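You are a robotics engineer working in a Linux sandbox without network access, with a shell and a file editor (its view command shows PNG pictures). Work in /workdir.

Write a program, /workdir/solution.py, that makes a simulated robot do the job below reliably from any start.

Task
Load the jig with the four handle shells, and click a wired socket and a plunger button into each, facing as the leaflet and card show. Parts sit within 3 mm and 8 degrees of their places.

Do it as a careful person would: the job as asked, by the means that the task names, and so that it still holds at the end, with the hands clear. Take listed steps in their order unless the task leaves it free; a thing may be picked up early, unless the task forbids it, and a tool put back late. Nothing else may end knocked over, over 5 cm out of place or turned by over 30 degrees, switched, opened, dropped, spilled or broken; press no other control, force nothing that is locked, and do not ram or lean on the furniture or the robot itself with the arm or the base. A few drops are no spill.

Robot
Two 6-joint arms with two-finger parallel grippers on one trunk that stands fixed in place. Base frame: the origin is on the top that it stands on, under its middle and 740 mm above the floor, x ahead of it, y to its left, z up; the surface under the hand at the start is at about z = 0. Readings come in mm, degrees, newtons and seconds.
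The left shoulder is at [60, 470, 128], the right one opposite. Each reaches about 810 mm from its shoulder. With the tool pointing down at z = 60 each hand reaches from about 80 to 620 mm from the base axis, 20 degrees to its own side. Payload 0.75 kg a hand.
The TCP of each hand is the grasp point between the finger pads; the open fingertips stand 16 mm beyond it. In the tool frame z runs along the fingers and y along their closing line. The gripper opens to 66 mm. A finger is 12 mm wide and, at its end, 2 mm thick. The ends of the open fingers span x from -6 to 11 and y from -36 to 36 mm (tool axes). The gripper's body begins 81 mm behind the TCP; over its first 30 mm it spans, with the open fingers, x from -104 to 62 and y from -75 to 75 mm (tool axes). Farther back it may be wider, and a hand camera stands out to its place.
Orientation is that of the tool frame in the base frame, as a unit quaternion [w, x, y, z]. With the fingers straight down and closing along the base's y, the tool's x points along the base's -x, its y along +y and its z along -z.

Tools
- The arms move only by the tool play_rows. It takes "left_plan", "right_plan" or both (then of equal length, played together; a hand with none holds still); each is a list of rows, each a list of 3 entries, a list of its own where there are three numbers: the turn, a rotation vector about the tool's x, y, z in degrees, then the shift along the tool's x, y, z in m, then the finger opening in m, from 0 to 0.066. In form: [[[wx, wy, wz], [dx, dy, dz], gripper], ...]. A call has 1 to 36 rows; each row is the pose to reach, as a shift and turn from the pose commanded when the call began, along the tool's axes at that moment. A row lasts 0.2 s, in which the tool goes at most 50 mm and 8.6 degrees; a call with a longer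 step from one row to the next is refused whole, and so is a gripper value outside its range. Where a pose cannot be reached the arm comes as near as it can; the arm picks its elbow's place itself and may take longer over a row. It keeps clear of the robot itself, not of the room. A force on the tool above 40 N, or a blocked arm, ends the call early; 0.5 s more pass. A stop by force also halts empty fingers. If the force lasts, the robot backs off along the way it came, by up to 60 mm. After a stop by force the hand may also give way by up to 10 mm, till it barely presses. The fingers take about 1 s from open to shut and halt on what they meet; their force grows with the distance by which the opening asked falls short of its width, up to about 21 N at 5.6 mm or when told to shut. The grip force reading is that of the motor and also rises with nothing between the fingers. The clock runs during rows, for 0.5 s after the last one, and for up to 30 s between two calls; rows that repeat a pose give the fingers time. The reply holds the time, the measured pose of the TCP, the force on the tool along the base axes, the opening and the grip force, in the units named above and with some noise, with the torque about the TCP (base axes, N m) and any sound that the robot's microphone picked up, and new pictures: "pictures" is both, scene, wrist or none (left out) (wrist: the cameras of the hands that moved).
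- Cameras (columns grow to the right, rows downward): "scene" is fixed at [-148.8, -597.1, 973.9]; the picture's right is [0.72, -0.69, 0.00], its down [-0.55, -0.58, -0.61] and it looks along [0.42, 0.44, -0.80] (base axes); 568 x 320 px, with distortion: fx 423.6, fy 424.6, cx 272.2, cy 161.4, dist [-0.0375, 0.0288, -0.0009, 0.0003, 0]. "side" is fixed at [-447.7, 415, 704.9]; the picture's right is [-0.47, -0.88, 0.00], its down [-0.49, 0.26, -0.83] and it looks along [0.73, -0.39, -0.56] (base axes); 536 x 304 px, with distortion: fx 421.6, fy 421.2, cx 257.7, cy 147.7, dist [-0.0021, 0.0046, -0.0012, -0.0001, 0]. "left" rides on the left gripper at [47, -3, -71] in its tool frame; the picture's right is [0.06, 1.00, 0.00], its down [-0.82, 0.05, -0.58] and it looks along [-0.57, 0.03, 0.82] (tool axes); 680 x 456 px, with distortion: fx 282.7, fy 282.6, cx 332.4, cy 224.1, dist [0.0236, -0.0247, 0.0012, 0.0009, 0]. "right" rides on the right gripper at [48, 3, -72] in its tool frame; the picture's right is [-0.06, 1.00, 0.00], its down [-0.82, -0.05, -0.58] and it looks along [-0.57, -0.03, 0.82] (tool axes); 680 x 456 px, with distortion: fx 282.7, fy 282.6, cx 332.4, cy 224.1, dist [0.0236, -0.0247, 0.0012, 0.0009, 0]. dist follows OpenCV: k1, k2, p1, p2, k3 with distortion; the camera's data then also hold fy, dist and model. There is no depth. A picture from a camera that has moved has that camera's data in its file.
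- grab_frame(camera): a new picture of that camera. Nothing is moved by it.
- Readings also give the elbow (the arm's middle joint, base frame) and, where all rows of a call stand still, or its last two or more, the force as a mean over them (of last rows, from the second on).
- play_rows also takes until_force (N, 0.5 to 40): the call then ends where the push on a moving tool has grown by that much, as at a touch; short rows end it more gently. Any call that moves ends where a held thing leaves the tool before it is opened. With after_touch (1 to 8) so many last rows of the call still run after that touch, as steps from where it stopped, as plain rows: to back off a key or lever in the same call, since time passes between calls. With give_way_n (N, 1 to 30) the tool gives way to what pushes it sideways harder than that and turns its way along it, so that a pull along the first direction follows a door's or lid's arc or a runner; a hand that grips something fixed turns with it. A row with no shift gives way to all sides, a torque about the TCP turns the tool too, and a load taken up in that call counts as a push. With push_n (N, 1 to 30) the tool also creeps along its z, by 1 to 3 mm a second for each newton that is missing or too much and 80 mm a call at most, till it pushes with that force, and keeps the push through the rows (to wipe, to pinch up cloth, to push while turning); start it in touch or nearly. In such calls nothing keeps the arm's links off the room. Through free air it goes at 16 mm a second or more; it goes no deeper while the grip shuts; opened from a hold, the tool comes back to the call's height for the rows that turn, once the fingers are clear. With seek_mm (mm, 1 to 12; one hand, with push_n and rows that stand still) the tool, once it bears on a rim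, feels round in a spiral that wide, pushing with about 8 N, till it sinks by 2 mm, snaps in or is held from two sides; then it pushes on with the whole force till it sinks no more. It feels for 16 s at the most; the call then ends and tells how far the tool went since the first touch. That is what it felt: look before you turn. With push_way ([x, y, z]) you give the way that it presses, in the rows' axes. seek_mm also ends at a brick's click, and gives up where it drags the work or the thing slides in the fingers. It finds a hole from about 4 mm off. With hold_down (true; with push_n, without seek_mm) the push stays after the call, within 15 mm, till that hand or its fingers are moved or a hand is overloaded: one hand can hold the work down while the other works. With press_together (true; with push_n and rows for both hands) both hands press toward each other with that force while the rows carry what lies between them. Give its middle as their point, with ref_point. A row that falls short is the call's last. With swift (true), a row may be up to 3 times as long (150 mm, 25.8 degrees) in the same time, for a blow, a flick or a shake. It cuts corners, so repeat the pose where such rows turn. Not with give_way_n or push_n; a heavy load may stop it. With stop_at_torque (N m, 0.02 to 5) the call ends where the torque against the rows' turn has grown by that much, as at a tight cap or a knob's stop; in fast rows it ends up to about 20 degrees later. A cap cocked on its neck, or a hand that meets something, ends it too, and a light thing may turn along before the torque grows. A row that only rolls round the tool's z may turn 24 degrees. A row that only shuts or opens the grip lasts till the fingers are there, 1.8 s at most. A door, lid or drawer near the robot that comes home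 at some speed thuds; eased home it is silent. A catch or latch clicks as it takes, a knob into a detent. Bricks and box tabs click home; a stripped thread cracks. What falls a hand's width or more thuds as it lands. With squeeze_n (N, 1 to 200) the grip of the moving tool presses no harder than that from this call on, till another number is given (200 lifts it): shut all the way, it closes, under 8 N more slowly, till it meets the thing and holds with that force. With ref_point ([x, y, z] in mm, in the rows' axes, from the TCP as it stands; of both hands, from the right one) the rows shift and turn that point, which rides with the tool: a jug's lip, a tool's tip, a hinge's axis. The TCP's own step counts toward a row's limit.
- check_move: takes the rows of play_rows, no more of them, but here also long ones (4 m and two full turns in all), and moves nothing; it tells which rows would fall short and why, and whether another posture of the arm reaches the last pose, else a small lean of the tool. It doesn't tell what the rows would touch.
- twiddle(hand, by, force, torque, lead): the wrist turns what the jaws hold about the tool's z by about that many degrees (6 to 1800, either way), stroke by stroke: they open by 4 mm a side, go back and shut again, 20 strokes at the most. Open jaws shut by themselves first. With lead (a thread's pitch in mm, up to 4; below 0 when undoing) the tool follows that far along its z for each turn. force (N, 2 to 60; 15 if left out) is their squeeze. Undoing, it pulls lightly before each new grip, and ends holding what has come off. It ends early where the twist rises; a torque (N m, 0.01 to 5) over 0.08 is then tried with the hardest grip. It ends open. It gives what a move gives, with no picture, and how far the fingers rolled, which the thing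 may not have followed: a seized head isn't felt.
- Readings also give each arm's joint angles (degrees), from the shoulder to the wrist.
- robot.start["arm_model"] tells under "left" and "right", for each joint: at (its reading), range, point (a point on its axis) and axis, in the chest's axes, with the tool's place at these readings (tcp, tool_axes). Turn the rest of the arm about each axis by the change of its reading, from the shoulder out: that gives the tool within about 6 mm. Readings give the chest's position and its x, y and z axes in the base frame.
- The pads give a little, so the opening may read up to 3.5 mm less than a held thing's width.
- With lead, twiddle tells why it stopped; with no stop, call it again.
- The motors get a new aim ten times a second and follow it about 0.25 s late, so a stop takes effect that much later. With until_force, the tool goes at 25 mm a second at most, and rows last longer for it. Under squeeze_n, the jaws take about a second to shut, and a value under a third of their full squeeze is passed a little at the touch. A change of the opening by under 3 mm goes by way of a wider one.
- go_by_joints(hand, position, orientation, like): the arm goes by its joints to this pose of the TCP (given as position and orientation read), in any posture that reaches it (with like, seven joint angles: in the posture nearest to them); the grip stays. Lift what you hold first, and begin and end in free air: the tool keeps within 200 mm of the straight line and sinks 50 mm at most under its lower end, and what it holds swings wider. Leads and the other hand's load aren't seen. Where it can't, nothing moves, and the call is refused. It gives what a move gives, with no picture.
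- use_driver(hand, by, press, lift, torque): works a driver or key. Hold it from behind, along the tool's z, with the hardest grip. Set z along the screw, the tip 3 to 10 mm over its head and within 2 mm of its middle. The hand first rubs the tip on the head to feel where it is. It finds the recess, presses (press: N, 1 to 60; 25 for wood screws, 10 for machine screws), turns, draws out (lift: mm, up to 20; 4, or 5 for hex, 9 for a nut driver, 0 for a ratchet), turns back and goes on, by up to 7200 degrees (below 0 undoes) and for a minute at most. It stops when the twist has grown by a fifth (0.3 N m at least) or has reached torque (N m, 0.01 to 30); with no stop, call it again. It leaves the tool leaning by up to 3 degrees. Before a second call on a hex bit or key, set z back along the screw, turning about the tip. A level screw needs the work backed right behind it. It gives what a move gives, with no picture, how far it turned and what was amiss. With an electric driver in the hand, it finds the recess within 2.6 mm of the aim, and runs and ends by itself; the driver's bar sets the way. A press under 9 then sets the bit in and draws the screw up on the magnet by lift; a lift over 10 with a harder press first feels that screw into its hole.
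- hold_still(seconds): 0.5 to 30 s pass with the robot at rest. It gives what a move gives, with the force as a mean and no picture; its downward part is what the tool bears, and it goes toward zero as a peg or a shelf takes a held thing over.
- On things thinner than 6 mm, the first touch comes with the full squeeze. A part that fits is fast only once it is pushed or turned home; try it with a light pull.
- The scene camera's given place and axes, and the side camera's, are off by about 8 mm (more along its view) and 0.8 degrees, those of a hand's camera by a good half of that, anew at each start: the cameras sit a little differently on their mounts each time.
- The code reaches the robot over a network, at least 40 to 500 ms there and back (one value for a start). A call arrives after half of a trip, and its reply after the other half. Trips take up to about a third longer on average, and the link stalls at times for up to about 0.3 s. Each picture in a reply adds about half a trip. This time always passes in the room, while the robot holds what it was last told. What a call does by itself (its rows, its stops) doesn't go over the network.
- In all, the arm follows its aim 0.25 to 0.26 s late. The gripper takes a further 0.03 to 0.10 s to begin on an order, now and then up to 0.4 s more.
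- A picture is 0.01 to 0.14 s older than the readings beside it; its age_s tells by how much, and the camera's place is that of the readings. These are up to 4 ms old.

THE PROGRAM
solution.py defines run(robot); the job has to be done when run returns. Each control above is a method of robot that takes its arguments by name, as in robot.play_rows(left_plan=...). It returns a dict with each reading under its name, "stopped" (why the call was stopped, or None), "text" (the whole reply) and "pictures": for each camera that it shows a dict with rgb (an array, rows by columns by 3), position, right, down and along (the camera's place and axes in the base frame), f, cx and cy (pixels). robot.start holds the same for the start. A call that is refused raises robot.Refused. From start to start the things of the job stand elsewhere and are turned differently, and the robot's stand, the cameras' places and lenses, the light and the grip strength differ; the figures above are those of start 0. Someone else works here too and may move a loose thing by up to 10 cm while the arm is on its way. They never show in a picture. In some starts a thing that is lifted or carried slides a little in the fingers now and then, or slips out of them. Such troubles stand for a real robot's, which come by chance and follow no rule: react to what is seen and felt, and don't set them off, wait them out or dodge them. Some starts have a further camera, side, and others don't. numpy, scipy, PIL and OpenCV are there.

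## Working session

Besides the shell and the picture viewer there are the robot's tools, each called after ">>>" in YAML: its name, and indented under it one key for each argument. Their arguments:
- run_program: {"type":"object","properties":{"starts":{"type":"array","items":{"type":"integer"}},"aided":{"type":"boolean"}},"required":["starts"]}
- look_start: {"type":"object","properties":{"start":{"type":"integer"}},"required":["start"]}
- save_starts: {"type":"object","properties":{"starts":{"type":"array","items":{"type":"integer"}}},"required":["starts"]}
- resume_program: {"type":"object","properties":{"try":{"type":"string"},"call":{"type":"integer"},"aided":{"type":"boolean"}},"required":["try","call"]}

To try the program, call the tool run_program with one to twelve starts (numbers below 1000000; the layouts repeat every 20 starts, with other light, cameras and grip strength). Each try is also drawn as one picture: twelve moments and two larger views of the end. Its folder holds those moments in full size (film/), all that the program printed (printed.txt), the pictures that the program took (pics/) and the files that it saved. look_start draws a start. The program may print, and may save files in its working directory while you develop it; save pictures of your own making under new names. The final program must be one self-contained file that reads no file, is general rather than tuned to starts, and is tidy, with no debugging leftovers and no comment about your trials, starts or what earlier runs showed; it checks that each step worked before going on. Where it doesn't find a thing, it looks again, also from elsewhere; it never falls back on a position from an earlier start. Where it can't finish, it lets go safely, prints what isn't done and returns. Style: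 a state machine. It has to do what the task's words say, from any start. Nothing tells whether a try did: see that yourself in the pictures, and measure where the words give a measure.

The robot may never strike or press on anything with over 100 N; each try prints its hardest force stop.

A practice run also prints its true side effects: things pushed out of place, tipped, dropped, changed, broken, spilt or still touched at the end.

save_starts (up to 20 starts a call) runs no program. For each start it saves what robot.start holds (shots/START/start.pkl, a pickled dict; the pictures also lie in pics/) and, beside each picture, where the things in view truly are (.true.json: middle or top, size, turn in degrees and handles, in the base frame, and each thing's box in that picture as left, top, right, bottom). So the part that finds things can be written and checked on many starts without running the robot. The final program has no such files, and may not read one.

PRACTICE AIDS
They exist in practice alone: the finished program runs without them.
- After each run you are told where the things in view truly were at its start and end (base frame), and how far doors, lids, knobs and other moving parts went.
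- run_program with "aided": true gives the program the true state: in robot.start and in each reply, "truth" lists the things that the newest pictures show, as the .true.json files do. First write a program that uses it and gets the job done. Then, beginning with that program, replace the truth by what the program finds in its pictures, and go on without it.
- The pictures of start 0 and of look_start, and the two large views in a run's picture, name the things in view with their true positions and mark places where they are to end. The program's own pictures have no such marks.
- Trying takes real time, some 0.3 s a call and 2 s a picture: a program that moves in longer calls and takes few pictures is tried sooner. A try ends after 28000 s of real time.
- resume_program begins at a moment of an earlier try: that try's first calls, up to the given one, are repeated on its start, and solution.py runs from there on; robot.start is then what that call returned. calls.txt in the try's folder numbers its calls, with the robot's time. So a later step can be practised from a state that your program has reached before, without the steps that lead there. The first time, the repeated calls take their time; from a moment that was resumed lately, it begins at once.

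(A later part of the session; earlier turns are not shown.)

```bash
cd /workdir && cat src/g_find.py src/h_kinds.py src/i_bench.py
```

```text
# --------------------------------------------------------------------------- finding things

TABLE, WITHIN_REACH = (-200, 800, -600, 600), (-140, 620, -500, 500)


def square(middle, reach):
    return middle[0] - reach, middle[0] + reach, middle[1] - reach, middle[1] + reach


def fuse(views, image_of, z, scale, area=TABLE):
    """The mean over the views of an image that each gives, resampled on the level z."""
    total, count = 0, 0.7
    for view in views:
        values, shown = top_view(view, image_of(view), z, area, scale)
        total, count = total + values * shown, count + shown
    return (total / count).astype(np.float32)


def patches(views, tint, size, area=TABLE, count=12):
    """Points at which the pictures agree best on a patch of a tint."""
    scale, levels = size * 0.75, np.arange(3, 45, 2 * size)
    charts = [fuse(views, lambda view: view.tint(tint), z, scale, area) for z in levels]
    scores = np.array([cv2.GaussianBlur(c, (0, 0), 1.3) - cv2.GaussianBlur(c, (0, 0), 5) for c in charts])
    return [np.array([area[0] + row * scale, area[2] + column * scale, levels[layer]])
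            for layer, row, column in peaks_of(scores, 4, count)]


def matches(chart, solids, values, yaws, scale, count):
    """Level poses at which a stencil best matches a chart of the table."""
    radius = norm(np.vstack(solids)[:, :2]).max()
    scores = np.array([correlate(chart, stencil(solids, values, yaw, scale, radius)) for yaw in yaws])
    return [move(TABLE[0] + row * scale, TABLE[2] + column * scale) @ turn(Z, yaws[layer])
            for layer, row, column in peaks_of(scores, int(24 / scale), count)]


def find_fixture(body, tint, views):
    """The tray, the parts block or one of the boards, each of which stands on the table."""
    width, depth, height = body.corners.max(0)
    board = height > 100
    back = 70 - depth if board else depth
    solids = [box(-width - 16, width + 16, -depth - 16, back + 16 * (not board), 0, 0),
              box(-width, width, -depth, back, 0, 0)]
    chart = fuse(views, lambda view: view.tint(tint) - view.tint("table"), 0 if board else 8, 4)

    def outline(edges):
        on_face = np.abs(edges.points @ [0, 1, -153 / 265] + depth) < 1
        return (edges.outer == OPEN_AIR) & (on_face if board else edges.points[:, 2] < 17)

    fits = [Fit(body, pose, views, (9, 6, 4, 2.5), (pose, (20, 20, 0.1, 0.05, 0.05, 5)),
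                select=outline, step=12, slack=1.0)
            for pose in matches(chart, solids, [-1.5, 1], np.arange(-138, -41, 3), 4, 6)]
    return max(fits, key=lambda fit: fit.score * np.sqrt(fit.count), default=None)


class Looks:
    """What a sort of part looks like.

    marks are (tint, points, weight), the leading one first; attitudes are those it may rest in,
    give or take sway; twins are the turns that leave it looking nearly the same; least is the
    lowest score of a fit that is believed.
    """

    name = body = signs = marks = attitudes = None
    twins, sway, blur, step, least = [np.eye(4)], (14, 14, 14), 2.0, 2.5, 0.25
    searches, reaches = 1, (4, 2.5, 1.5)

    @staticmethod
    def select(edges):
        return edges.weights > 0

    def merit(self, fit):
        return fit.merit()

    def likeness(self, poses, views, ground):
        """How well the pictures have the part's colours where each pose would put them."""
        result = -0.12 * np.minimum(np.abs(ground.gap(poses, self.body.feet, 0)) / 5, 1)
        for tint, points, weight in self.marks:
            placed = apply(poses, points)
            for view in views:
                pixels = view.pixels(placed)
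                values = ((lookup(view.tint(tint), pixels) - 0.4) * view.shows(pixels)).mean(-1)
                if tint == self.marks[0][0]:
                    # A part that is seen end on explains less of the picture.
                    rays = unit(placed[..., 0, :] - view.eye)[..., None, :]
                    across = norm(np.cross(placed - placed.mean(-2, keepdims=True), rays))
                    values *= (across ** 2).mean(-1) ** 0.5 / norm(points.std(0))
                result = result + weight * values / len(views) / 0.6
        return result

    def hints(self, views, area=TABLE, count=12):
        """Where the part may be. Only its first sign is telling enough for the whole table."""
        signs = self.signs[:1] if area is TABLE else self.signs
        rows = itertools.zip_longest(*[patches(views, sign, self.blur, area, count) for sign in signs])
        return [hint for row in rows for hint in row if hint is not None]

    def climb(self, hint, views, ground, shunned):
        """Poses near a hint, climbed at random toward the best likeness, away from shunned attitudes."""
        random, points = np.random.default_rng(0), self.marks[0][1]
        middle, size = points.mean(0), points.std(0).max()

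        def rate(poses):
            return (self.likeness(poses @ move(*-middle), views, ground)
                    - sum(angle_between(poses, attitude) < 40 for attitude in shunned))

        anchors = (points[random.integers(len(points), size=12000)] - middle) * random.random((12000, 1)) ** 0.5
        poses = (move(*(hint + random.normal(size=(12000, 3)) * self.blur * 0.6).T)
                 @ np.resize(self.attitudes, (12000, 4, 4)) @ move(*-anchors.T))
        scores = rate(poses)
        for keep, spread in zip((200, 120, 80, 60, 40, 30, 24, 16), 0.72 ** np.arange(8)):
            poses = poses[np.argsort(-scores)[:keep]]
            steps = random.normal(size=(keep, 50, 6)) * spread * np.r_[np.full(3, size * 0.2), self.sway]
            steps[:, 0] = 0
            trials = poses[:, None] @ nudge(steps)
            scores = rate(trials)
            poses, scores = trials[np.arange(keep), scores.argmax(1)], scores.max(1)
        distinct = []
        for pose in poses[np.argsort(-scores)]:
            if all(angle_between(pose, other) > 8 for other in distinct):
                distinct.append(pose)
        return np.array(distinct) @ move(*-middle)

    def fit(self, pose, views, screens=(), spreads=(3, 3, 3, 10, 10, 10), reaches=(4, 2.5, 1.5)):
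        return Fit(self.body, pose, views, reaches, (pose, spreads), screens, self.select, self.step,
                   0.6 if len(views) > 1 else 0.01)

    def identify(self, hint, views, ground, screens=()):
        """The best fit of the part near a hint."""
        around = hint + box(-1, 1, -1, 1, -0.3, 0.3) * self.blur * 3
        shown = [view.shows(view.pixels(around)).mean() * ground.in_sight(view.eye, hint, 30)
                 / norm(view.eye - hint) for view in views]
        views = [views[index] for index in np.argsort(shown)[:-6:-1] if shown[index] > 0]
        if not views:
            return None
        fits, shunned = [], []
        for _ in range(self.searches):
            seeds = self.climb(hint, views, ground, shunned)[:6]
            found = [self.fit(seed, views, screens, reaches=self.reaches) for seed in seeds]
            for _ in range(2):
                best = max(found, key=self.merit)
                found += [self.fit(best.pose @ twin, views, screens, reaches=self.reaches) for twin in self.twins]
            fits += found
            best = max(fits, key=self.merit)
            if best.score > 0.42 or self.likeness(seeds[0], views, ground) < 0.25:
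                break
            shunned += list(seeds[0] @ turn(Z, [0, 180]))
        best.likeness = self.likeness(best.pose, views, ground)
        return best


# --------------------------------------------------------------------------- kinds of part

ALL_ROUND = np.arange(-180, 180, 7.5)
CLOSING = (turn(Z, 90), np.eye(4), turn(X, 90))


def resting(up):
    """The least turn that brings a direction of a body to the vertical."""
    up = unit(np.array(up, float))
    return turn(unit(np.cross(up, Z)), np.degrees(np.arccos(up[2])))


def under_pads(points, margin):
    """Which points of the tool frame lie within the outline of the fingers, grown by the margin."""
    behind = TIP[2] - points[..., 2]
    return (behind > -margin) & (np.abs(points[..., 0] - TIP[0]) < 5 + 0.277 * behind + margin)


def pinches(body, block, axis, leans, offsets, depths, cost=0.0, skews=(0,)):
    """Grasps that close on a block of a body along an axis, as tool poses, widths and costs."""
    low, high = block.min(0), block.max(0)
    lean, skew, offset, depth, flip = combinations(leans, skews, offsets, depths, (0, 180))
    poses = (move(*(low + high) / 2) @ CLOSING[axis] @ turn(Y, lean) @ DOWN @ turn(X, skew)
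             @ move(offset, 0, depth) @ turn(Z, flip) @ move(*-TIP))
    widths = np.ptp(apply(inv(poses), block)[..., 1], axis=1).round(2)
    shares = [0.5 if k == axis else np.arange(0.05, 1, 0.1) for k in range(3)]
    face = low + (high - low) * np.stack(combinations(*shares), 1)
    hold = under_pads(apply(inv(poses), face), -0.6).mean(1) * np.prod(np.delete(high - low, axis))
    rest = apply(inv(poses), body.skin(2.5 if widths[0] < 30 else 10.0))
    aside = np.abs(rest[..., 1]) - widths[:, None] / 2
    struck = under_pads(rest, 0.7) & (aside > 1) & (aside < 7 + 0.45 * (TIP[2] - rest[..., 2]))
    good = (hold > 5) & ~struck.any(1)
    return poses[good], widths[good], cost + 7 / hold[good]


def is_skew(grasp):
    """Whether the fingers close on edges of the part, so that it may turn between them."""
    return np.abs(grasp[:3, 1]).max() < 0.97


class Kind(Looks):
    """How a sort of part is handled.

    grasps, widths and costs tell the ways to hold it. At its seat, the fingers close along
    axis, and their tips and lean have to be within leeway of ideal. rests are the attitudes it
    can be put down in, with the tips about x and y from which it falls into them. hover and
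    mouth are heights over the seat, capture is how exactly it is aimed at the mouth, sunk is the
    height below which it is in, and a part that clicks is pressed at its crown, with the fingers
    open by straddle.
    """

    families = seat = axis = ideal = leeway = rests = crown = straddle = None
    slips = (-3, 0, 3), (-2, 1, 4), (-14, 0, 14)
    distance, radius, spacing, attempts = 145, 22, 16, 6
    hover, mouth, capture, sunk, release, rise, shoves = 28, 6, 0.4, None, 3.3, 8, 0

    def __init__(self):
        tables = [pinches(self.body, *family) for family in self.families]
        self.grasps, self.widths, self.costs = [np.concatenate(column) for column in zip(*tables)]

    def misfit(self, grasps):
        """How badly each grasp suits the seat; 1 is the edge of what fits."""
        backs = -grasps[..., :3, 2]
        values = np.concatenate([apply(grasps, TIP), np.degrees(np.arcsin(backs[..., :2] * 0.999))], -1)
        proper = (np.abs(grasps[..., self.axis, 1]) > 0.97) & (backs[..., 2] > 0)
        shares = np.abs(values - self.ideal) / self.leeway
        return np.where(proper, (shares ** 3).sum(-1) ** (1 / 3), np.inf)

    def is_in(self, offset, tip):
        """Whether the part is in its seat, by where it and the fingertips are from there."""
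        return offset[2] < self.sunk

    @staticmethod
    def stage(pose):
        """0 for a part that is upright, 1 for one that lies and 2 for one on its head."""
        return int(np.digitize(tilt_of(pose), (55, 125)))


class Shell(Kind):
    name, body, signs = "handle shell", SHELL, ("purple",)
    marks = [("purple", SHELL.skin(16.0)[::4] * [0.98, 0.96, 0.96], 1.0)]
    attitudes = turn(Z, np.arange(0, 360, 6))
    twins = np.concatenate([turn(Z, [0, 180]), move([-7, 7]), turn(X, [-9, 9])])
    sway, blur, step = (6, 4, 8), 10.0, 5.0
    searches, reaches = 3, (8, 6, 4, 2.5, 1.5)

    families = [(box(-45, 35, -22.05, 22.05, 2, 27), 1, np.arange(-30, 31, 7.5),
                 (-20, -10, 0, 10, 20), (-5, -1, 2))]
    seat, axis, ideal, leeway = move(), 1, (-5, 0, 15, 0, 0), (28, 4, 8, 40, 10)
    rests, slips = [(np.eye(4), (0,), (0,))], ((-9, -4.5, 0, 4.5, 9), (-3, 0, 3), (-12, -6, 0, 6, 12))
    distance, radius, spacing, attempts = 200, 45, 35, 2
    hover, mouth, capture, sunk, release, rise, shoves = 38, 16, 0.8, 2.5, 9.0, 23, 1

    @staticmethod
    def select(edges):
        return (edges.outward[:, 2] > 0.5) & (edges.points[:, 2] > 4)


class Socket(Kind):
    name, body, signs = "wired socket", SOCKET, ("red", "thread")
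    marks = [("lead", np.vstack([LEAD[1:], (LEAD[1:] + LEAD[:-1]) / 2]), 0.7),
             ("black", box(-2, 2, -5.5, 5.5, 5, 9.5), 0.15), ("pale", PLUG + 0.8 * np.eye(3), 0.15)]
    attitudes = nudge(np.c_[np.zeros((12000, 3)), Rotation.random(12000, 0).as_rotvec(degrees=True)])

    families = [(box(-2.7, 2.7, -6.07, 6.07, 4, 10.1), 1, ALL_ROUND, (-3.5, -2, 0, 2, 3.5), (-0.5, 0.5, 1.5, 3)),
                (box(-2.7, 2.7, -4.8, 4.8, 2, 10.1), 0, ALL_ROUND, (-4, -2, 0, 2, 4), (-2, 0, 2), 0.2),
                (box(-2.39, 2.39, -2.23, 2.23, -1.09, 1.09) + PLUG, 1, ALL_ROUND, (-2, 0, 2), (1, 3), 0.3),
                (box(-2.7, 2.7, -4.8, 4.8, 2, 10.1), 0, ALL_ROUND[::2], (-2, 1), (0, 2), 5, (-30, 30)),
                (box(-2.7, 2.7, -6.07, 6.07, 4, 10.1), 1, ALL_ROUND[::2], (-2, 1), (0, 2), 5, (-30, 30))]
    seat, axis, ideal, leeway = move(23.85), 1, (-2.4, 0, 6.6, 0, 0), (2.6, 2.5, 1.8, 17, 9)
    rests = [(resting((0.49, 0, 0.87)), (-20, 0, 20), (-12, 0, 15, 30, 42)),
             (resting((-1, 0, 0)), (0,), (-8, 0, 8)),
             (resting((0.5, 0.87, 0)), (0,), (0,)), (resting((-0.29, -0.96, 0)), (0,), (0,))]
    crown, straddle = np.array([0.3, 0, 12.2]), 7.8

    def is_in(self, offset, tip):
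        """The fingertips come to rest on the slot's walls before the socket is at the bottom."""
        return abs(offset[0]) < 1.8 and abs(offset[1]) < 0.8 and offset[2] + tip[2] < 13


class Button(Kind):
    name, body, signs = "plunger button", BUTTON, ("speck",)
    marks = [("spot", np.vstack([prism(arc(0, 0, 3.9, 0, 315, 8), *ends)
                                 for ends in ((0.5, 18.6), (6, 13))]), 1.0)]
    attitudes = np.concatenate([turn(Z, np.arange(0, 360, 10)) @ turn(X, tip) for tip in (0, 90)])
    twins = np.concatenate([end @ turn(Z, np.arange(0, 360, 45))
                            for end in (np.eye(4), move(z=19.15) @ turn(X, 180))])
    sway, least = (6, 6, 6), 0.48

    families = [(box(-4.6, 4.6, -3.86, 0.6, 4.5, 19.15), 0, ALL_ROUND, (-4.5, -3, -1.5, 0, 1.5, 3, 4.5),
                 (-2.5, -1.5, -0.5, 0.5, 1.5)),
                (box(-4, 4, -3.86, 3.5, 0, 19.15), 2, ALL_ROUND[::2], (0,), (0, 2), 1.5)]
    seat, axis = move(19.9, -13.55, 1.8), 0
    ideal, leeway = (0, 1.2, 12.5, 0, 18), (2.5, 3, 3, 9, 15)
    rests = [(np.eye(4), (-6, 0, 6), (0,)), (resting((0, 1, 0)), (-15, 0, 15), (0,)),
             (resting((0, -1, 0)), (-15, 0, 15), (0,))]
    crown, straddle = np.array([0, 0.3, 19.15]), 0.0
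    spacing, mouth, capture, sunk, release, rise, shoves = 9, 6.5, 0.5, 2.2, 4.5, 18, 2

    def merit(self, fit):
        """A button that lies rolls until its flat side is down or up."""
        return fit.merit() - 0.2 * fit.count * fit.pose[2, 0] ** 2


class Part(Thing):
    """A shell, socket or button.

    A shell keeps the kinds that are clicked into it. nest is set while a part stands in its
    seat there, but hasn't clicked yet.
    """

    def __init__(self, kind, pose):
        super().__init__(kind.body, pose)
        self.kind, self.fitted, self.nest = kind, [], None
        self.failures, self.put_at = 0, []

    def contents(self):
        return [Part(kind, self.pose @ kind.seat) for kind in self.fitted]


# --------------------------------------------------------------------------- the work place

class Bench:
    """What is known to be on the table."""

    FIXTURES = ((LEAFLET, "pale"), (CARD, "pale"), (TRAY, "pale"), (BLOCK, "dark"))

    def __init__(self, arms):
        self.feet = [Thing(POST_FOOT, move())] + [Thing(ARM_FOOT, move(*arm.shoulder[:2])) for arm in arms]
        self.jig, self.fixtures = None, {}
        self.ground = Relief(self.feet)
        self.loose, self.nests, self.ghosts = [], [None] * len(NEST_YS), []
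        self.misses = [0] * len(NEST_YS)

    def nest(self, index):
        return self.jig.pose @ move(y=NEST_YS[index])

    def parts(self, without=None):
        parts = [part for part in self.loose + self.nests if part not in (None, without)]
        return parts + [inner for part in parts for inner in part.contents()]

    def relief(self, without=None):
        return Relief(self.parts(without), self.ground)

    def screens(self, point, without=None):
        """The things that may hide something at a point."""
        low = [thing for body, thing in self.fixtures.items() if body in (TRAY, BLOCK)]
        return [thing for thing in [self.jig] + low + self.parts(without) if thing.distance_to(point) < 45]

    def crowds_jig(self, part):
        """Whether a part lies where a shell goes, or too near that to be gripped later."""
        points = apply(inv(self.jig.pose) @ part.pose, np.vstack([[0, 0, 7], part.body.feet]))
        beyond = norm(np.maximum(np.abs(points[:, :2]) - [52.5, 130], 0))
        return beyond[0] < (100 if part.kind.stage(part.pose) else 27) or beyond.min() < 5

    def place_fixtures(self, jig, views):
        self.jig = Thing(JIG, jig)
        known = self.feet + [self.jig, Thing(POST, move())]
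        for body, tint in self.FIXTURES:
            fit = find_fixture(body, tint, [view.without(known) for view in views])
            if fit is not None and fit.score > 0.42:
                self.fixtures[body] = Thing(body, fit.pose)
            known += [self.fixtures[body]] if body in self.fixtures else []
        self.ground = Relief(self.feet + [self.jig] + list(self.fixtures.values()))

    def is_taken(self, point, kind, without, reach):
        """Whether the tint at a point is explained by a known part."""
        return any(other.distance_to(point) < reach * (2 if other.body is SHELL else 1)
                   for other in self.parts(without) if other.kind is kind or SOCKET not in (other.body, kind.body))

    def identify(self, kind, hint, views, without=None):
        """The fit of a part at a hint, if it looks like one."""
        fit = kind.identify(hint, views, self.ground, self.screens(hint, without))
        if not fit or fit.score < kind.least or fit.count < 20 or fit.likeness < max(0.6 - fit.score, 0.03):
            return None
        # The screws of the jig look like buttons that lie sunk in its plate.
        middle = apply(fit.pose, kind.body.centre)
        sunk = kind.body is BUTTON and middle[2] < min(self.ground.height(middle, 2), PLATE_TOP) + 1
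        return None if sunk else fit

    def same_as(self, kind, middle, without=None):
        """The known part of a kind that has its middle there, if there is one."""
        return next((other for other in self.parts(without)
                     if other.kind is kind and norm(other.centre - middle) < kind.spacing), None)

    def gather(self, kind, views, area=TABLE):
        """Find the loose parts of a kind that aren't known yet."""
        tall = self.feet + [Thing(POST, move())]
        tall += [thing for body, thing in self.fixtures.items() if body in (LEAFLET, CARD)]
        tall += [part for part in self.parts() if part.body is SHELL and kind.body is BUTTON]
        merits, wanted = {}, len(self.nests) - sum(part.kind is kind for part in self.parts())
        for hint in kind.hints([view.without(tall) for view in views], area, 14 if area is TABLE else 4):
            if sum(merit > 40 for merit in merits.values()) >= wanted:
                break
            doubts = sum(norm(ghost - hint) < 25 for sort, ghost in self.ghosts if sort is kind)
            if doubts < 2 and not self.is_taken(hint, kind, None, 7):
                sure = [part for part in merits if part.body is SHELL and merits[part] > 90]
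                fit = self.identify(kind, hint, [view.without(sure) for view in views])
                same = fit and self.same_as(kind, apply(fit.pose, kind.body.centre))
                if fit and not same:
                    self.loose.append(Part(kind, fit.pose))
                    merits[self.loose[-1]] = fit.merit()
                elif fit and fit.merit() > merits.get(same, np.inf):
                    same.pose, merits[same] = fit.pose, fit.merit()
        for part in sorted(merits, key=merits.get, reverse=True)[wanted:]:
            self.loose.remove(part)

    def strays(self, views):
        """Places at which the views show some small thing that is not known, the likeliest first."""
        known = self.feet + [Thing(POST, move()), self.jig] + list(self.fixtures.values()) + self.parts()
        lists = [patches([view.without(known, 3) for view in views], "stray", 3, WITHIN_REACH)]
        for body, tint in ((BLOCK, "glint"), (TRAY, "blot")):
            if body in self.fixtures:
                under = self.fixtures[body]
                shown = [view.without([thing for thing in known if thing is not under], 3) for view in views]
                places = patches(shown, tint, 3, square(under.centre, 170))
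                lists.append([place for place in places if under.distance_to(place * [1, 1, 0.3]) < 5])
        lists = [[place for place in places if all(part.distance_to(place) > 9 for part in self.parts())][:most]
                 for places, most in zip(lists, (4, 2, 1))]
        return [place for row in itertools.zip_longest(*lists) for place in row if place is not None]

    def lacks(self, kind):
        return sum(part.kind is kind for part in self.parts()) < len(self.nests)

    def relocate(self, part, views, reach):
        """The best fit of a part within reach of where it was."""
        kind = part.kind
        hints = kind.hints(views, square(part.centre, reach), 2 + reach // 30)
        hints = [hint for hint in hints if not self.is_taken(hint, kind, part, 3)]
        fits = [kind.fit(part.pose, views, self.screens(part.centre, part), reaches=(7, 4, 2.5, 1.5))]
        fits = [fit for fit in fits if fit.score > 0.45 and fit.count > 20]
        for hint in hints:
            fit = self.identify(kind, hint, views, part)
            if fit and not self.same_as(kind, apply(fit.pose, kind.body.centre), part):
                fits.append(fit)
                if fit.score > 0.45:
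                    break
        return max(fits, key=kind.merit, default=None)

    def refine(self, part, views):
        """Correct the poses of a part's loose neighbours from views of it."""
        for other in self.loose:
            if other is not part and other.distance_to(part.centre) < 30 + part.kind.radius:
                fit = other.kind.fit(other.pose, views, self.screens(other.centre, other), reaches=(7, 4, 2.5, 1.5))
                if fit.score > 0.45 and fit.count > 40:
                    other.pose = fit.pose

    def settle(self, part, share):
        """Move a part by a share of the way to where it would touch what is under it."""
        under = self.relief(without=part)
        gap = under.gap(part.pose, part.body.skin(4.0), 0)
        flat = apply(part.pose, part.body.feet)[:, 2].min()
        gap = min([gap, flat, flat - PLATE_TOP], key=abs)
        if abs(gap) < 5:
            part.pose = move(z=-share * gap) @ part.pose
```

```bash
cd /workdir && cat src/j_plan.py
```

```text
# --------------------------------------------------------------------------- planning

Offer = collections.namedtuple("Offer", "arm grasps widths openings costs")
Plan = collections.namedtuple("Plan", "cost arm grasp width opening place nest")


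def best_plan(offer, costs, places, nest=None, rows=None):
    """The cheapest of some ways to put a part somewhere; rows are their grasps in the offer."""
    best = costs.argmin()
    row = best if rows is None else rows[best]
    return Plan(costs[best], offer.arm, offer.grasps[row], offer.widths[row], offer.openings[row],
                places if places.ndim == 2 else places[best], nest)


def diverse(tools, costs, count):
    """Indices of the cheapest poses that differ in attitude."""
    costs, chosen = costs.copy(), []
    while len(chosen) < count and np.isfinite(costs.min(initial=np.inf)):
        chosen.append(costs.argmin())
        costs[angle_between(tools, tools[chosen[-1]]) < 12] = np.inf
    return np.array(chosen, int)


def lowered(poses, body):
    """The poses moved down or up until the body touches the table."""
    return move(z=-apply(poses, body.feet)[..., 2].min(-1)) @ poses


def slant_cost(tools):
    slant = 180 - tilt_of(tools)
    return np.where(slant < 54, (slant / 42) ** 2, np.inf)


def table_cost(tools, openings):
    """The cost of tool poses over the bare table."""
    sides = np.abs(tools[..., 2, 1]) * openings / 2
    hand = np.vstack([finger(0, -42), mirrored(finger(0, -42))])
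    gap = apply(tools, hand)[..., 2].min(-1) - sides
    rail = apply(tools, box(-29, 60, -75, 75, -105, -81))[..., 2].min(-1)
    return np.where((gap > 0.3) & (rail > 8), slant_cost(tools) + 0.2 * np.maximum(2.5 - gap, 0), np.inf)


class Planner:
    """Works out how to take a part to a nest: directly, or by way of a place to grip it anew."""

    RELAY = 2.5

    def __init__(self, bench, pilot, part, nest):
        self.bench, self.pilot, self.part, self.nest, self.kind = bench, pilot, part, nest, part.kind
        self.relief = bench.relief(without=part)
        self.clutter = Relief([other for other in bench.loose if other is not part])

    def strain(self, arm, tools, thorough=True):
        """What it costs an arm to work at these poses."""
        ease = self.pilot.ease(arm, tools)
        if thorough:
            ease = np.minimum(ease, self.pilot.ease(arm, move(z=20) @ tools @ move(z=-25)) + 0.1)
        stretch = np.maximum(58 - arm.joints_for(tools)[..., 2], 0)
        costs = np.where(ease > 0.12, 1.5 * (1 - ease) + stretch / 35, np.inf)
        possible = np.isfinite(costs)
        if thorough and possible.any():
            gap = self.relief.bulk_gap(tools[possible])
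            costs[possible] += np.where(gap > 0, np.maximum(1 - gap / 15, 0), np.inf)
        return costs

    def crowding(self, tools, openings, least=0.2):
        """What the lack of room around the fingers costs."""
        costs, openings = np.zeros(len(tools)), np.round(openings)
        for opening in np.unique(openings):
            which, cloud = openings == opening, finger_cloud(opening)
            tight, wide = (self.relief.gap(tools[which], cloud, margin) for margin in (1, 3))
            costs[which] = np.where(tight > least, 0.2 * np.maximum(2.5 - tight, 0) + np.maximum(-tight, 0)
                                    + 0.25 * np.clip(-wide, 0, 3), np.inf)
        return costs

    def offer(self, arm):
        """The grasps with which an arm can pick the part up."""
        kind = self.kind
        tools = self.part.pose @ kind.grasps
        rows = np.nonzero(np.isfinite(slant_cost(tools)))[0]
        costs = kind.costs[rows] + slant_cost(tools[rows]) + self.strain(arm, tools[rows])
        rows, costs = rows[np.isfinite(costs)], costs[np.isfinite(costs)]
        widths, least = kind.widths[rows], 0.2 - 1.5 * min(self.part.failures, 3)
        roomy, snug = (self.crowding(tools[rows], widths + spare, least) for spare in (9.5, 6))
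        openings = widths + np.where(roomy <= snug + 0.6, 9.5, 6)
        costs += np.minimum(roomy, snug + 0.6)
        good = np.isfinite(costs)
        return Offer(arm, kind.grasps[rows[good]], widths[good], openings[good], costs[good])

    def seating(self, arm, grasps, nest, limit=0.85):
        """What it costs to put the part into a nest with each grasp."""
        seat = self.bench.nest(nest) @ self.kind.seat
        misfits = self.kind.misfit(grasps)
        costs, fitting = np.full(len(grasps), np.inf), misfits < limit
        if fitting.any():
            costs[fitting] = 1.5 * misfits[fitting] ** 2 + 1.5 * self.strain(arm, seat @ grasps[fitting])
        return costs

    def is_blocked(self, nest):
        """Whether another loose part lies where this one would go."""
        seat = self.bench.nest(nest) @ self.kind.seat
        return self.clutter.gap(move(z=3) @ seat, self.kind.body.skin(4.0), 1) < 0

    def direct(self, offer, nest, limit):
        costs = offer.costs + self.seating(offer.arm, offer.grasps, nest, limit)
        if self.is_blocked(nest):
            costs[:] = np.inf
        return best_plan(offer, costs, self.bench.nest(nest) @ self.kind.seat, nest)

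    def finishers(self):
        """For each arm, some grasps that would seat the part, with their costs."""
        result = []
        for arm in self.pilot.arms:
            costs = self.kind.costs + self.seating(arm, self.kind.grasps, self.nest)
            result += [(arm, self.kind.grasps[row], self.kind.widths[row], costs[row])
                       for row in diverse(self.kind.grasps, costs, 6)]
        return result

    def righters(self, rest):
        """For each arm, some grasps that would set the part upright from a rest, with their costs."""
        kind = self.kind
        grasps, openings = kind.grasps, kind.widths + 9.5
        releases, tips = self.releases(*kind.rests[0])
        costs = np.where(np.isfinite(table_cost(rest @ grasps, openings)), kind.costs, np.inf)
        rows = np.nonzero(np.isfinite(costs))[0]
        costs[rows] += (table_cost(releases[:, None] @ grasps[rows], openings[rows]) + tips[:, None]).min(0)
        return [(arm, grasps[row], kind.widths[row], costs[row])
                for arm in self.pilot.arms for row in diverse(grasps, costs, 5)]

    def onward(self, poses, ways, thorough):
        """What it would cost to go on from each of these poses, in the best of the ways."""
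        best = np.full(len(poses), 9.0)
        for arm, grasp, width, cost in ways:
            tools = poses @ grasp
            costs = cost + slant_cost(tools) + self.strain(arm, tools, thorough)
            if thorough:
                costs += self.crowding(tools, np.full(len(tools), width + 9.5))
            best = np.minimum(best, costs)
        return best

    def releases(self, attitude, rolls, pitches):
        """The poses on the table from which the part falls into an attitude, with their costs."""
        roll, pitch = combinations(rolls, pitches)
        poses = lowered(turn(X, roll) @ turn(Y, pitch) @ attitude, self.kind.body)
        return poses, np.abs(roll) / 50 + np.abs(pitch) / 90

    def spots(self):
        """Free places on the table in all turns, with their costs."""
        room = cv2.distanceTransform((self.relief.heights == 0).astype(np.uint8), cv2.DIST_L2, 5)
        points = np.stack(combinations(np.arange(60, 540, 22), np.arange(-330, 331, 22), 0), 1)
        spare = room[self.relief.cells(points)] - self.kind.radius
        costs = np.maximum(1 - spare / 30, 0) + norm(points - self.part.centre) / 800
        for earlier in self.part.put_at:
            costs += 2 * (norm(points - earlier) < 45)
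        rows, yaws = combinations(np.nonzero(spare > 0)[0], np.arange(0, 360, 24))
        return move(*points[rows].T) @ turn(Z, yaws), costs[rows]

    def relays(self, offer, attitude, rolls, pitches):
        """The best way to put the part on the table so that it comes to rest in an attitude."""
        body, (spots, spot_costs) = self.kind.body, self.spots
        stage, rest = self.kind.stage(attitude), lowered(attitude, body)
        releases, tip_costs = self.releases(attitude, rolls, pitches)
        tips, rows = combinations(np.arange(len(releases)), np.arange(len(offer.costs)))
        tools = releases[tips] @ offer.grasps[rows]
        costs = offer.costs[rows] + table_cost(tools, offer.openings[rows]) + tip_costs[tips]
        chosen = diverse(tools, costs, 7)
        if len(chosen) == 0 or len(spots) == 0:
            return []
        costs = costs[chosen, None] + spot_costs
        costs = costs + self.strain(offer.arm, spots @ tools[chosen, None], False)
        sequels = self.righters(rest) if stage else self.finishers
        guess = costs + self.onward(spots @ rest, sequels, False)
        ways, where = np.unravel_index(np.argsort(guess, None)[:600:3], guess.shape)
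        costs, ways = costs[ways, where], chosen[ways]
        tools, places = spots[where] @ tools[ways], spots[where] @ releases[tips[ways]]
        costs += 0.5 * self.strain(offer.arm, tools) + self.crowding(tools, offer.openings[rows[ways]])
        costs[self.relief.gap(move(z=1) @ spots[where] @ rest, body.skin(4.0), 8) < 0] = np.inf
        costs += self.onward(spots[where] @ rest, sequels, True)
        costs += (stage > 0) * (8 + 3 * (stage >= self.kind.stage(self.part.pose)))
        return [best_plan(offer, costs + self.RELAY, places, None, rows[ways])]

    def by_other_nests(self, offer):
        """Ways for a shell to wait in another nest until the other arm takes it on."""
        plans = []
        for nest, shell in enumerate(self.bench.nests):
            seat = self.bench.nest(nest)
            if shell is None and nest != self.nest and norm(seat[:3, 3] - self.part.pose[:3, 3]) > 20:
                plan = self.direct(offer, nest, 0.85)
                onward = self.onward(seat[None], self.finishers, True)[0] + 2 * len(self.part.put_at)
                plans.append(plan._replace(cost=plan.cost + onward + self.RELAY))
        return plans

    def presser(self):
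        """The arm and the tool's attitude for pressing the part home, changed after failures."""
        seat = self.bench.nest(self.nest) @ self.kind.seat
        yaws, pitches = combinations((0, 180), (0, -10, 10))
        attitudes = move(*apply(seat, self.kind.crown)) @ pointing(yaw_of(seat) + yaws, pitches)
        costs = np.array([self.strain(arm, attitudes @ move(*-TIP)) + np.abs(pitches) / 8
                          for arm in self.pilot.arms]).ravel()
        order = [way for way in np.argsort(costs)[:3] if np.isfinite(costs[way])]
        if not order:
            raise Trouble(f"a {self.kind.name} can't be reached in its seat")
        side, row = divmod(order[self.part.failures % len(order)], len(yaws))
        return self.pilot.arms[side], pointing(yaw_of(seat) + yaws[row], pitches[row])

    def still_suits(self, plan, grasp):
        """Whether a plan can be kept with the grasp as it turned out."""
        if plan.place is None:
            return False
        if plan.nest is not None:
            return np.isfinite(self.seating(plan.arm, grasp[None], plan.nest, 1.3))[0]
        tools = (plan.place @ grasp)[None]
        return np.isfinite(self.strain(plan.arm, tools) + self.crowding(tools, [plan.opening], -1.5))[0]

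    def likely_arms(self):
        """The arm that will probably pick the part up, or both if neither seems able to."""
        offers = [offer for offer in map(self.offer, self.pilot.arms) if len(offer.costs)]
        costs = [min(self.direct(offer, self.nest, 0.85).cost, 8 + offer.costs.min()) for offer in offers]
        return [offers[np.argmin(costs)].arm] if offers else self.pilot.arms

    def plan(self, offers, aside=False, limit=0.85):
        """The best plan for these offers. With aside, the part only goes to the table."""
        offers = [offer for offer in offers if len(offer.costs)]
        plans = [] if aside else [self.direct(offer, self.nest, limit) for offer in offers]
        enough = 4.0 + 3 * len(self.part.put_at)
        if not any(plan.cost < enough for plan in plans):
            for offer in offers:
                if self.kind.crown is None and not aside:
                    plans += self.by_other_nests(offer)
                for rest in self.kind.rests:
                    if self.kind.stage(rest[0]) == 0 or not any(plan.cost < 14 for plan in plans):
                        plans += self.relays(offer, *rest)
        plans = [plan for plan in plans if np.isfinite(plan.cost)]
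        if not plans:
            raise Trouble(f"there is no way to handle a {self.kind.name} where it is")
        return min(plans, key=lambda plan: plan.cost)
```

```bash
cd /workdir && sed -n 1,310p src/k_job.py
```

```text
# --------------------------------------------------------------------------- the job

# Tool poses from which a hand camera sees its half of the table: x, y, z, yaw and pitch.
STATIONS = ((320, 340, 250, -90, 15), (360, 460, 250, -90, 0), (440, 380, 250, 180, 30),
            (360, 180, 250, 150, 30), (280, 60, 250, 150, 15), (320, 60, 250, 30, 30),
            (40, 180, 250, 0, 30), (-40, 180, 250, 30, 0))
DITHER = ((0, 0), (0, 0), (0, 0.7), (0, -0.7), (0.8, 0), (-0.8, 0))
POKES = (((0, 0), (0.7, -0.6)), ((0, 0), (-0.3, -0.9)))
LEANS = ((0, 0, 0.5, 0, 0, 0), (0, 0, 1.8, -3, -5, -2), (0, 0, 1.5, 0, -12, 0), (0, 0, 1.5, 8, -4, 0))
MOST_SURVEYS, MOST_FAILURES, MOST_STEPS = 7, 7, 500


class Job:
    """The state machine: each state is a method that does one step and returns the next state."""

    def __init__(self, robot):
        self.robot = robot
        self.sounds = collections.Counter()
        self.arms = [Arm(robot, side, self.sounds) for side in ("left", "right")]
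        self.rig, self.pilot, self.bench = Rig(self.arms), Pilot(self.arms), Bench(self.arms)
        self.kinds = [Shell(), Socket(), Button()]
        self.random = np.random.default_rng(0)
        self.surveys = self.inspections = 0
        # Places of things that were seen but not recognised, and those that were looked at since.
        self.strays, self.probed = [], []
        # Whether the table, or the shell of a nest, may not be as it is taken to be.
        self.doubtful, self.suspect = False, None
        # The part at hand, its nest, whether it only goes aside, and its pose in the fingers.
        self.part = self.nest = self.aside = self.plan = self.held = self.seat = None

    def run(self):
        state = self.survey
        for _ in range(MOST_STEPS):
            state = note(self, state)  # DEV
            try:
                state = state()
            except Exception as trouble:
                print(f"{state.__name__}: {trouble}")
                say('TROUBLE', trouble, '' if isinstance(trouble, Trouble) else traceback.format_exc())  # DEV
                state = self.recover
            if state is None:
                break
        self.finish()

    # ----------------------------------------------------------------------- looking

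    def view_of(self, point, distance, earlier=(), arms=None, spare=14):
        """A picture of a point, from another side than the earlier ones."""
        relief = self.bench.relief()
        for choice in (arms, arms, None, None):
            with contextlib.suppress(Unreachable):
                arm, tool = self.pilot.viewpoint(point, distance, relief, [view.eye for view in earlier],
                                                 choice, spare)
                if arm.opening < WIDE:
                    self.pilot.clear(arm)
                    arm.grip(WIDE)
                self.pilot.travel(arm, tool, relief)
                return arm.photograph()
        raise Trouble("a place can't be looked at")

    def tour(self, arm):
        """Pictures of an arm's half of the table. The first tour also calibrates on the fingers."""
        views, relief = [], self.bench.relief()
        for x, y, z, yaw, pitch in STATIONS:
            dx, dy, turned = self.random.uniform(-25, 25, 3) * (self.surveys > 1)
            tool = move(x + dx, arm.sign * y + dy, z) @ pointing(arm.sign * yaw + turned, pitch)
            with contextlib.suppress(Unreachable):
                self.pilot.travel(arm, tool, relief)
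                if not views and self.surveys == 1:
                    arm.grip(14)
                    self.rig.see_fingers(arm.photograph())
                if arm.opening < WIDE:
                    arm.grip(WIDE)
                views.append(arm.photograph())
        for view in views[3:] + views[:3]:
            if self.rig.sightings_of(arm, fingers=True) < 4:
                self.rig.see_fingers(view)
        return views

    def calibrate(self, views):
        """Calibrate on the jig, from afar and then from nearby. Returns the added views."""
        rest = views
        for _ in range(3):
            rest = [view for view in rest if self.rig.see_jig(view) is None]
        if min(self.rig.sightings_of(arm) for arm in self.arms) < 2:
            raise Trouble("the jig isn't seen well enough")
        for view in views:
            view.update()
        self.bench.place_fixtures(self.rig.jig, views)
        close = []
        for arm in self.arms[::-1]:
            for y in (-20, 40, 100):
                with contextlib.suppress(Trouble):
                    point = apply(self.rig.jig, [0, arm.sign * y, 0])
                    close.append(self.view_of(point, 165, close[-2:], [arm]))
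                    self.rig.see_jig(close[-1])
        say('rig', self.rig.values, [(self.rig.sightings_of(a), self.rig.sightings_of(a, True)) for a in self.arms])  # DEV
        return close

    def survey(self):
        """Look at the whole table and find all that is loose on it."""
        self.surveys += 1
        self.part, self.doubtful, bench = None, False, self.bench
        views = [view for arm in self.arms for view in self.tour(arm)]
        if len(views) < 4:
            raise Trouble("the table can't be looked at")
        if bench.jig is None:
            views += self.calibrate(views)
        else:
            places = [ghost for _, ghost in bench.ghosts[-2:]] + [bench.nest(k)[:3, 3] for k in (0, 3)]
            for place in places:
                with contextlib.suppress(Trouble):
                    views.append(self.view_of(place, 220, views[-1:]))
        for view in views:
            view.update()
        bench.place_fixtures(self.rig.jig, views)
        before = [part for part in bench.loose if part.nest is None]
        bench.loose = [part for part in bench.loose if part not in before]
        for kind in self.kinds:
            bench.gather(kind, views)
        for old in before:
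            part = bench.same_as(old.kind, old.centre)
            if part in bench.loose:
                part.failures, part.put_at, part.fitted = old.failures, old.put_at, old.fitted
            elif bench.lacks(old.kind):
                bench.loose.append(old)
        self.strays = [place for place in bench.strays(views)
                       if all(norm((place - other)[:2]) > 30 for other in self.probed)]
        say('  strays', np.round(self.strays).tolist())  # DEV
        for t in bench.fixtures.values(): say('  fixture', t.centre, round(yaw_of(t.pose)))  # DEV
        for p in bench.loose: say('  part', p.kind.name, brief(p))  # DEV
        return self.choose

    def probe(self):
        """A part is missing: look closely at something that was seen but not recognised."""
        place, views = self.strays.pop(0), []
        self.probed.append(place)
        self.part, count = None, len(self.bench.loose)
        while len(views) < 3 and len(self.bench.loose) == count:
            views.append(self.view_of(place, 165, views, None, 25))
            for kind in self.kinds[1:] * (len(views) > 1):
                self.bench.gather(kind, views, square(place, 60))
        for p in self.bench.loose[count:]: say('  part', p.kind.name, brief(p))  # DEV
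        return self.choose

    def wanting(self, kind):
        """The nests that still want a part of this kind."""
        if kind.crown is None:
            return [k for k, shell in enumerate(self.bench.nests) if shell is None]
        taken = [part.nest for part in self.bench.loose if part.kind is kind]
        return [k for k, shell in enumerate(self.bench.nests)
                if shell and kind not in shell.fitted and k not in taken]

    def choose(self):
        """Shells come first, then sockets, then buttons; what is in their way goes aside."""
        bench = self.bench
        self.part = self.plan = None
        if bench.jig is None:
            return self.survey if self.surveys < MOST_SURVEYS else None
        if self.suspect is not None:
            return self.check_nest
        if self.strays and any(map(bench.lacks, self.kinds[1:])):
            return self.probe
        if self.surveys < (MOST_SURVEYS if self.doubtful else 2 * any(map(bench.lacks, self.kinds))):
            return self.survey
        usable = [part for part in bench.loose if part.failures < MOST_FAILURES]
        for part in usable:
            if part.nest is not None:
                self.part, self.nest, self.aside = part, part.nest, False
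                return self.check_seat
        for kind in self.kinds:
            nests, parts = self.wanting(kind), [part for part in usable if part.kind is kind]
            if nests and not parts and bench.lacks(kind) and self.surveys < MOST_SURVEYS:
                return self.survey
            if not nests or not parts:
                continue
            for part in usable if kind.crown is None else ():
                if part.kind.crown is not None and bench.crowds_jig(part) and part.failures < 2:
                    rank = sum(other.kind is part.kind and other.centre[1] > part.centre[1] for other in usable)
                    self.part, self.nest, self.aside = part, max(len(NEST_YS) - 1 - rank, 0), True
                    return self.look
            middle = np.mean([part.centre for part in parts], 0)
            self.nest = max(nests, key=lambda k: norm(bench.nest(k)[:3, 3] - middle) - 60 * bench.misses[k])
            seat = Thing(kind.body, bench.nest(self.nest) @ kind.seat)
            self.part = min(parts, key=lambda part: abs(part.centre[1] - seat.centre[1])
                            + 150 * part.failures - 400 * bench.crowds_jig(part))
            blockers = [part for part in usable
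                        if seat.distance_to(apply(part.pose, part.body.skin(8.0))) < 5]
            if self.part.failures > 2 and not blockers:
                blockers = [part for part in usable if part is not self.part and part.failures < 2
                            and not part.put_at and part.distance_to(self.part.centre) < kind.radius + 25]
            if blockers and self.part not in blockers:
                self.part = blockers[0]
            self.aside = self.part.kind is not kind
            return self.look
        return self.inspect

    def look(self):
        """Find the chosen part exactly, in close views."""
        part, bench, views = self.part, self.bench, []
        kind, arms = part.kind, Planner(bench, self.pilot, part, self.nest).likely_arms()
        for wanted in (None, 0.5, 0.42, 0.3):
            views.append(self.view_of(part.centre, kind.distance, views, arms, kind.radius))
            fit = wanted and bench.relocate(part, views, 30 + int(3 * kind.blur))
            if fit: say('  look', brief(Thing(part.body, fit.pose)), 'score %.2f n %d' % (fit.score, fit.count), 'moved', twist_of(inv(part.pose) @ fit.pose))  # DEV
            if fit and fit.score > wanted:
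                part.pose = fit.pose
                bench.settle(part, 0.5)
                bench.refine(part, views)
                return self.pick
            if len(views) == 3 and not fit:
                break
        return self.search

    def search(self):
        """The part is not where it was: look around there, and failing that everywhere."""
        part, views = self.part, []
        part.failures += 1
        for _ in range(3):
            views.append(self.view_of(part.centre, 250, views))
        fit = self.bench.relocate(part, views, 150)
        if fit is not None and norm(apply(fit.pose, part.body.centre) - part.centre) > 15:
            part.pose = fit.pose
            return self.choose
        self.bench.loose.remove(part)
        self.bench.ghosts.append((part.kind, part.centre))
        return self.survey if self.surveys < MOST_SURVEYS else self.choose

    def see_held(self):
        """Find the part between the fingers, where it may have slid. Returns the picture."""
        arm, part = self.plan.arm, self.part
        view = arm.photograph()
        if arm.width < self.plan.width / 2 - 0.5:
            raise Trouble(f"the {part.kind.name} is no longer in the fingers")
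        closing = np.abs(self.held[1, :3])
        spreads = np.r_[0.7 - 0.45 * closing, 0.8 + 2.2 * closing]
        fit = part.kind.fit(arm.tool @ self.held, [view], (), spreads, (6, 4, 2.5, 1.5))
        first = fit.score  # DEV
        if fit.score < 0.4:
            rolls = (-30, -15, 0, 15, 30) if is_skew(inv(self.held)) else 0
            along, out, turned, rolled = combinations(*part.kind.slips, rolls)
            slides = move(along, 0, out) @ move(*TIP) @ turn(Y, turned) @ turn(X, rolled) @ move(*-TIP)
            fits = [part.kind.fit(arm.tool @ slide @ self.held, [view], (), spreads) for slide in slides]
            other = max(fits, key=Fit.merit)
            if other.score > fit.score + 0.2 and (other.count > 0.75 * fit.count or other.merit() > 12):
                fit = other
        say('  held %.2f %.2f n %d w %.1f' % (first, fit.score, fit.count, arm.width), twist_of(inv(arm.tool @ self.held) @ fit.pose), 'tip', apply(inv(fit.pose) @ arm.tool, TIP))  # DEV
        if fit.score > 0.3:
            self.held = inv(arm.tool) @ fit.pose
        part.pose = arm.tool @ self.held
        return view

    def see_nest(self, view, nest):
        """Where a nest lies in a view; this takes out what the calibration misses there."""
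        jig = self.bench.jig.pose
        fit = Fit(JIG, jig, [view], (7, 4, 2.5, 2), (jig, (1, 1, 0.4, 0.1, 0.1, 0.15)),
                  self.bench.parts(), jig_edges, 6, 0.01)
        say('  jig %.2f n %d' % (fit.score, fit.count), twist_of(inv(self.bench.nest(nest)) @ fit.pose @ move(y=NEST_YS[nest])))  # DEV
        return (fit.pose if fit.score > 0.45 and fit.count > 40 else jig) @ move(y=NEST_YS[nest])

    def see_shell(self, view, nest, spreads):
        """A nest's pose in a view, and the fit of the shell in it."""
        place, shell = self.see_nest(view, nest), self.bench.nests[nest]
        screens = [self.bench.jig] + self.bench.parts(without=shell) + shell.contents()
        fit = shell.kind.fit(place, [view], screens, spreads)
        if fit.score < 0.45:
            starts = place @ move(*combinations((-0.7, 0.7), (-1.2, 0, 1.2)))
            fit = max([fit] + [shell.kind.fit(start, [view], screens, spreads) for start in starts], key=Fit.merit)
        say('  shell %.2f n %d' % (fit.score, fit.count), twist_of(inv(place) @ fit.pose))  # DEV
        return place, fit

    def shell_in(self, view, nest):
        """The pose of a shell that sits in its nest, with the little play that it has there."""
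        place, fit = self.see_shell(view, nest, (0.2, 0.2, 0.05, 0.05, 0.05, 0.2))
        if fit.score < 0.2 and fit.count > 80:
            self.suspect = nest
            raise Trouble(f"the shell isn't seen in nest {nest + 1}")
        return fit.pose if fit.score > 0.28 else place

    def sits_well(self, nest):
        """Whether the shell of a nest is seen in it, from one side or another."""
        views = []
        for _ in range(3):
            views.append(self.view_of(apply(self.bench.nest(nest), SHELL.centre), 170, views, None, 45))
            place, fit = self.see_shell(views[-1], nest, (1.5, 1.5, 0.7, 1.5, 1.5, 1.5))
            if fit.score > 0.36 and (np.abs(twist_of(inv(place) @ fit.pose)) < (2, 2, 2, 3.5, 2.5, 3)).all():
                return True
        return False

    # ----------------------------------------------------------------------- handling

    def pick(self):
        part, bench = self.part, self.bench
        planner = Planner(bench, self.pilot, part, self.nest)
        self.plan = plan = planner.plan(map(planner.offer, self.arms), self.aside)
        say('  plan', told(plan, part))  # DEV
        arm, kind = plan.arm, part.kind
        self.pilot.clear(arm)
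        arm.grip(plan.opening)
        goal = part.pose @ plan.grasp
        self.pilot.travel(arm, goal @ move(z=-kind.hover - 12), bench.relief(), onward=goal)
        arm.glide(goal @ move(z=6 - kind.hover))
        fit = kind.fit(part.pose, [arm.photograph()], bench.screens(part.centre, part),
                       (0.5, 0.5, 0.5, 0.8, 0.8, 0.8), (8, 5, 3, 2, 1.5))
        say('  hover %.2f n %d' % (fit.score, fit.count), apply(fit.pose, part.body.centre) - part.centre, twist_of(inv(part.pose) @ fit.pose)[3:])  # DEV
        if fit.score < 0.3:
            raise Trouble(f"the {kind.name} is not where it was")
        part.pose = fit.pose
        goal = part.pose @ plan.grasp
        with self.pilot.heading_for(arm, goal):
```

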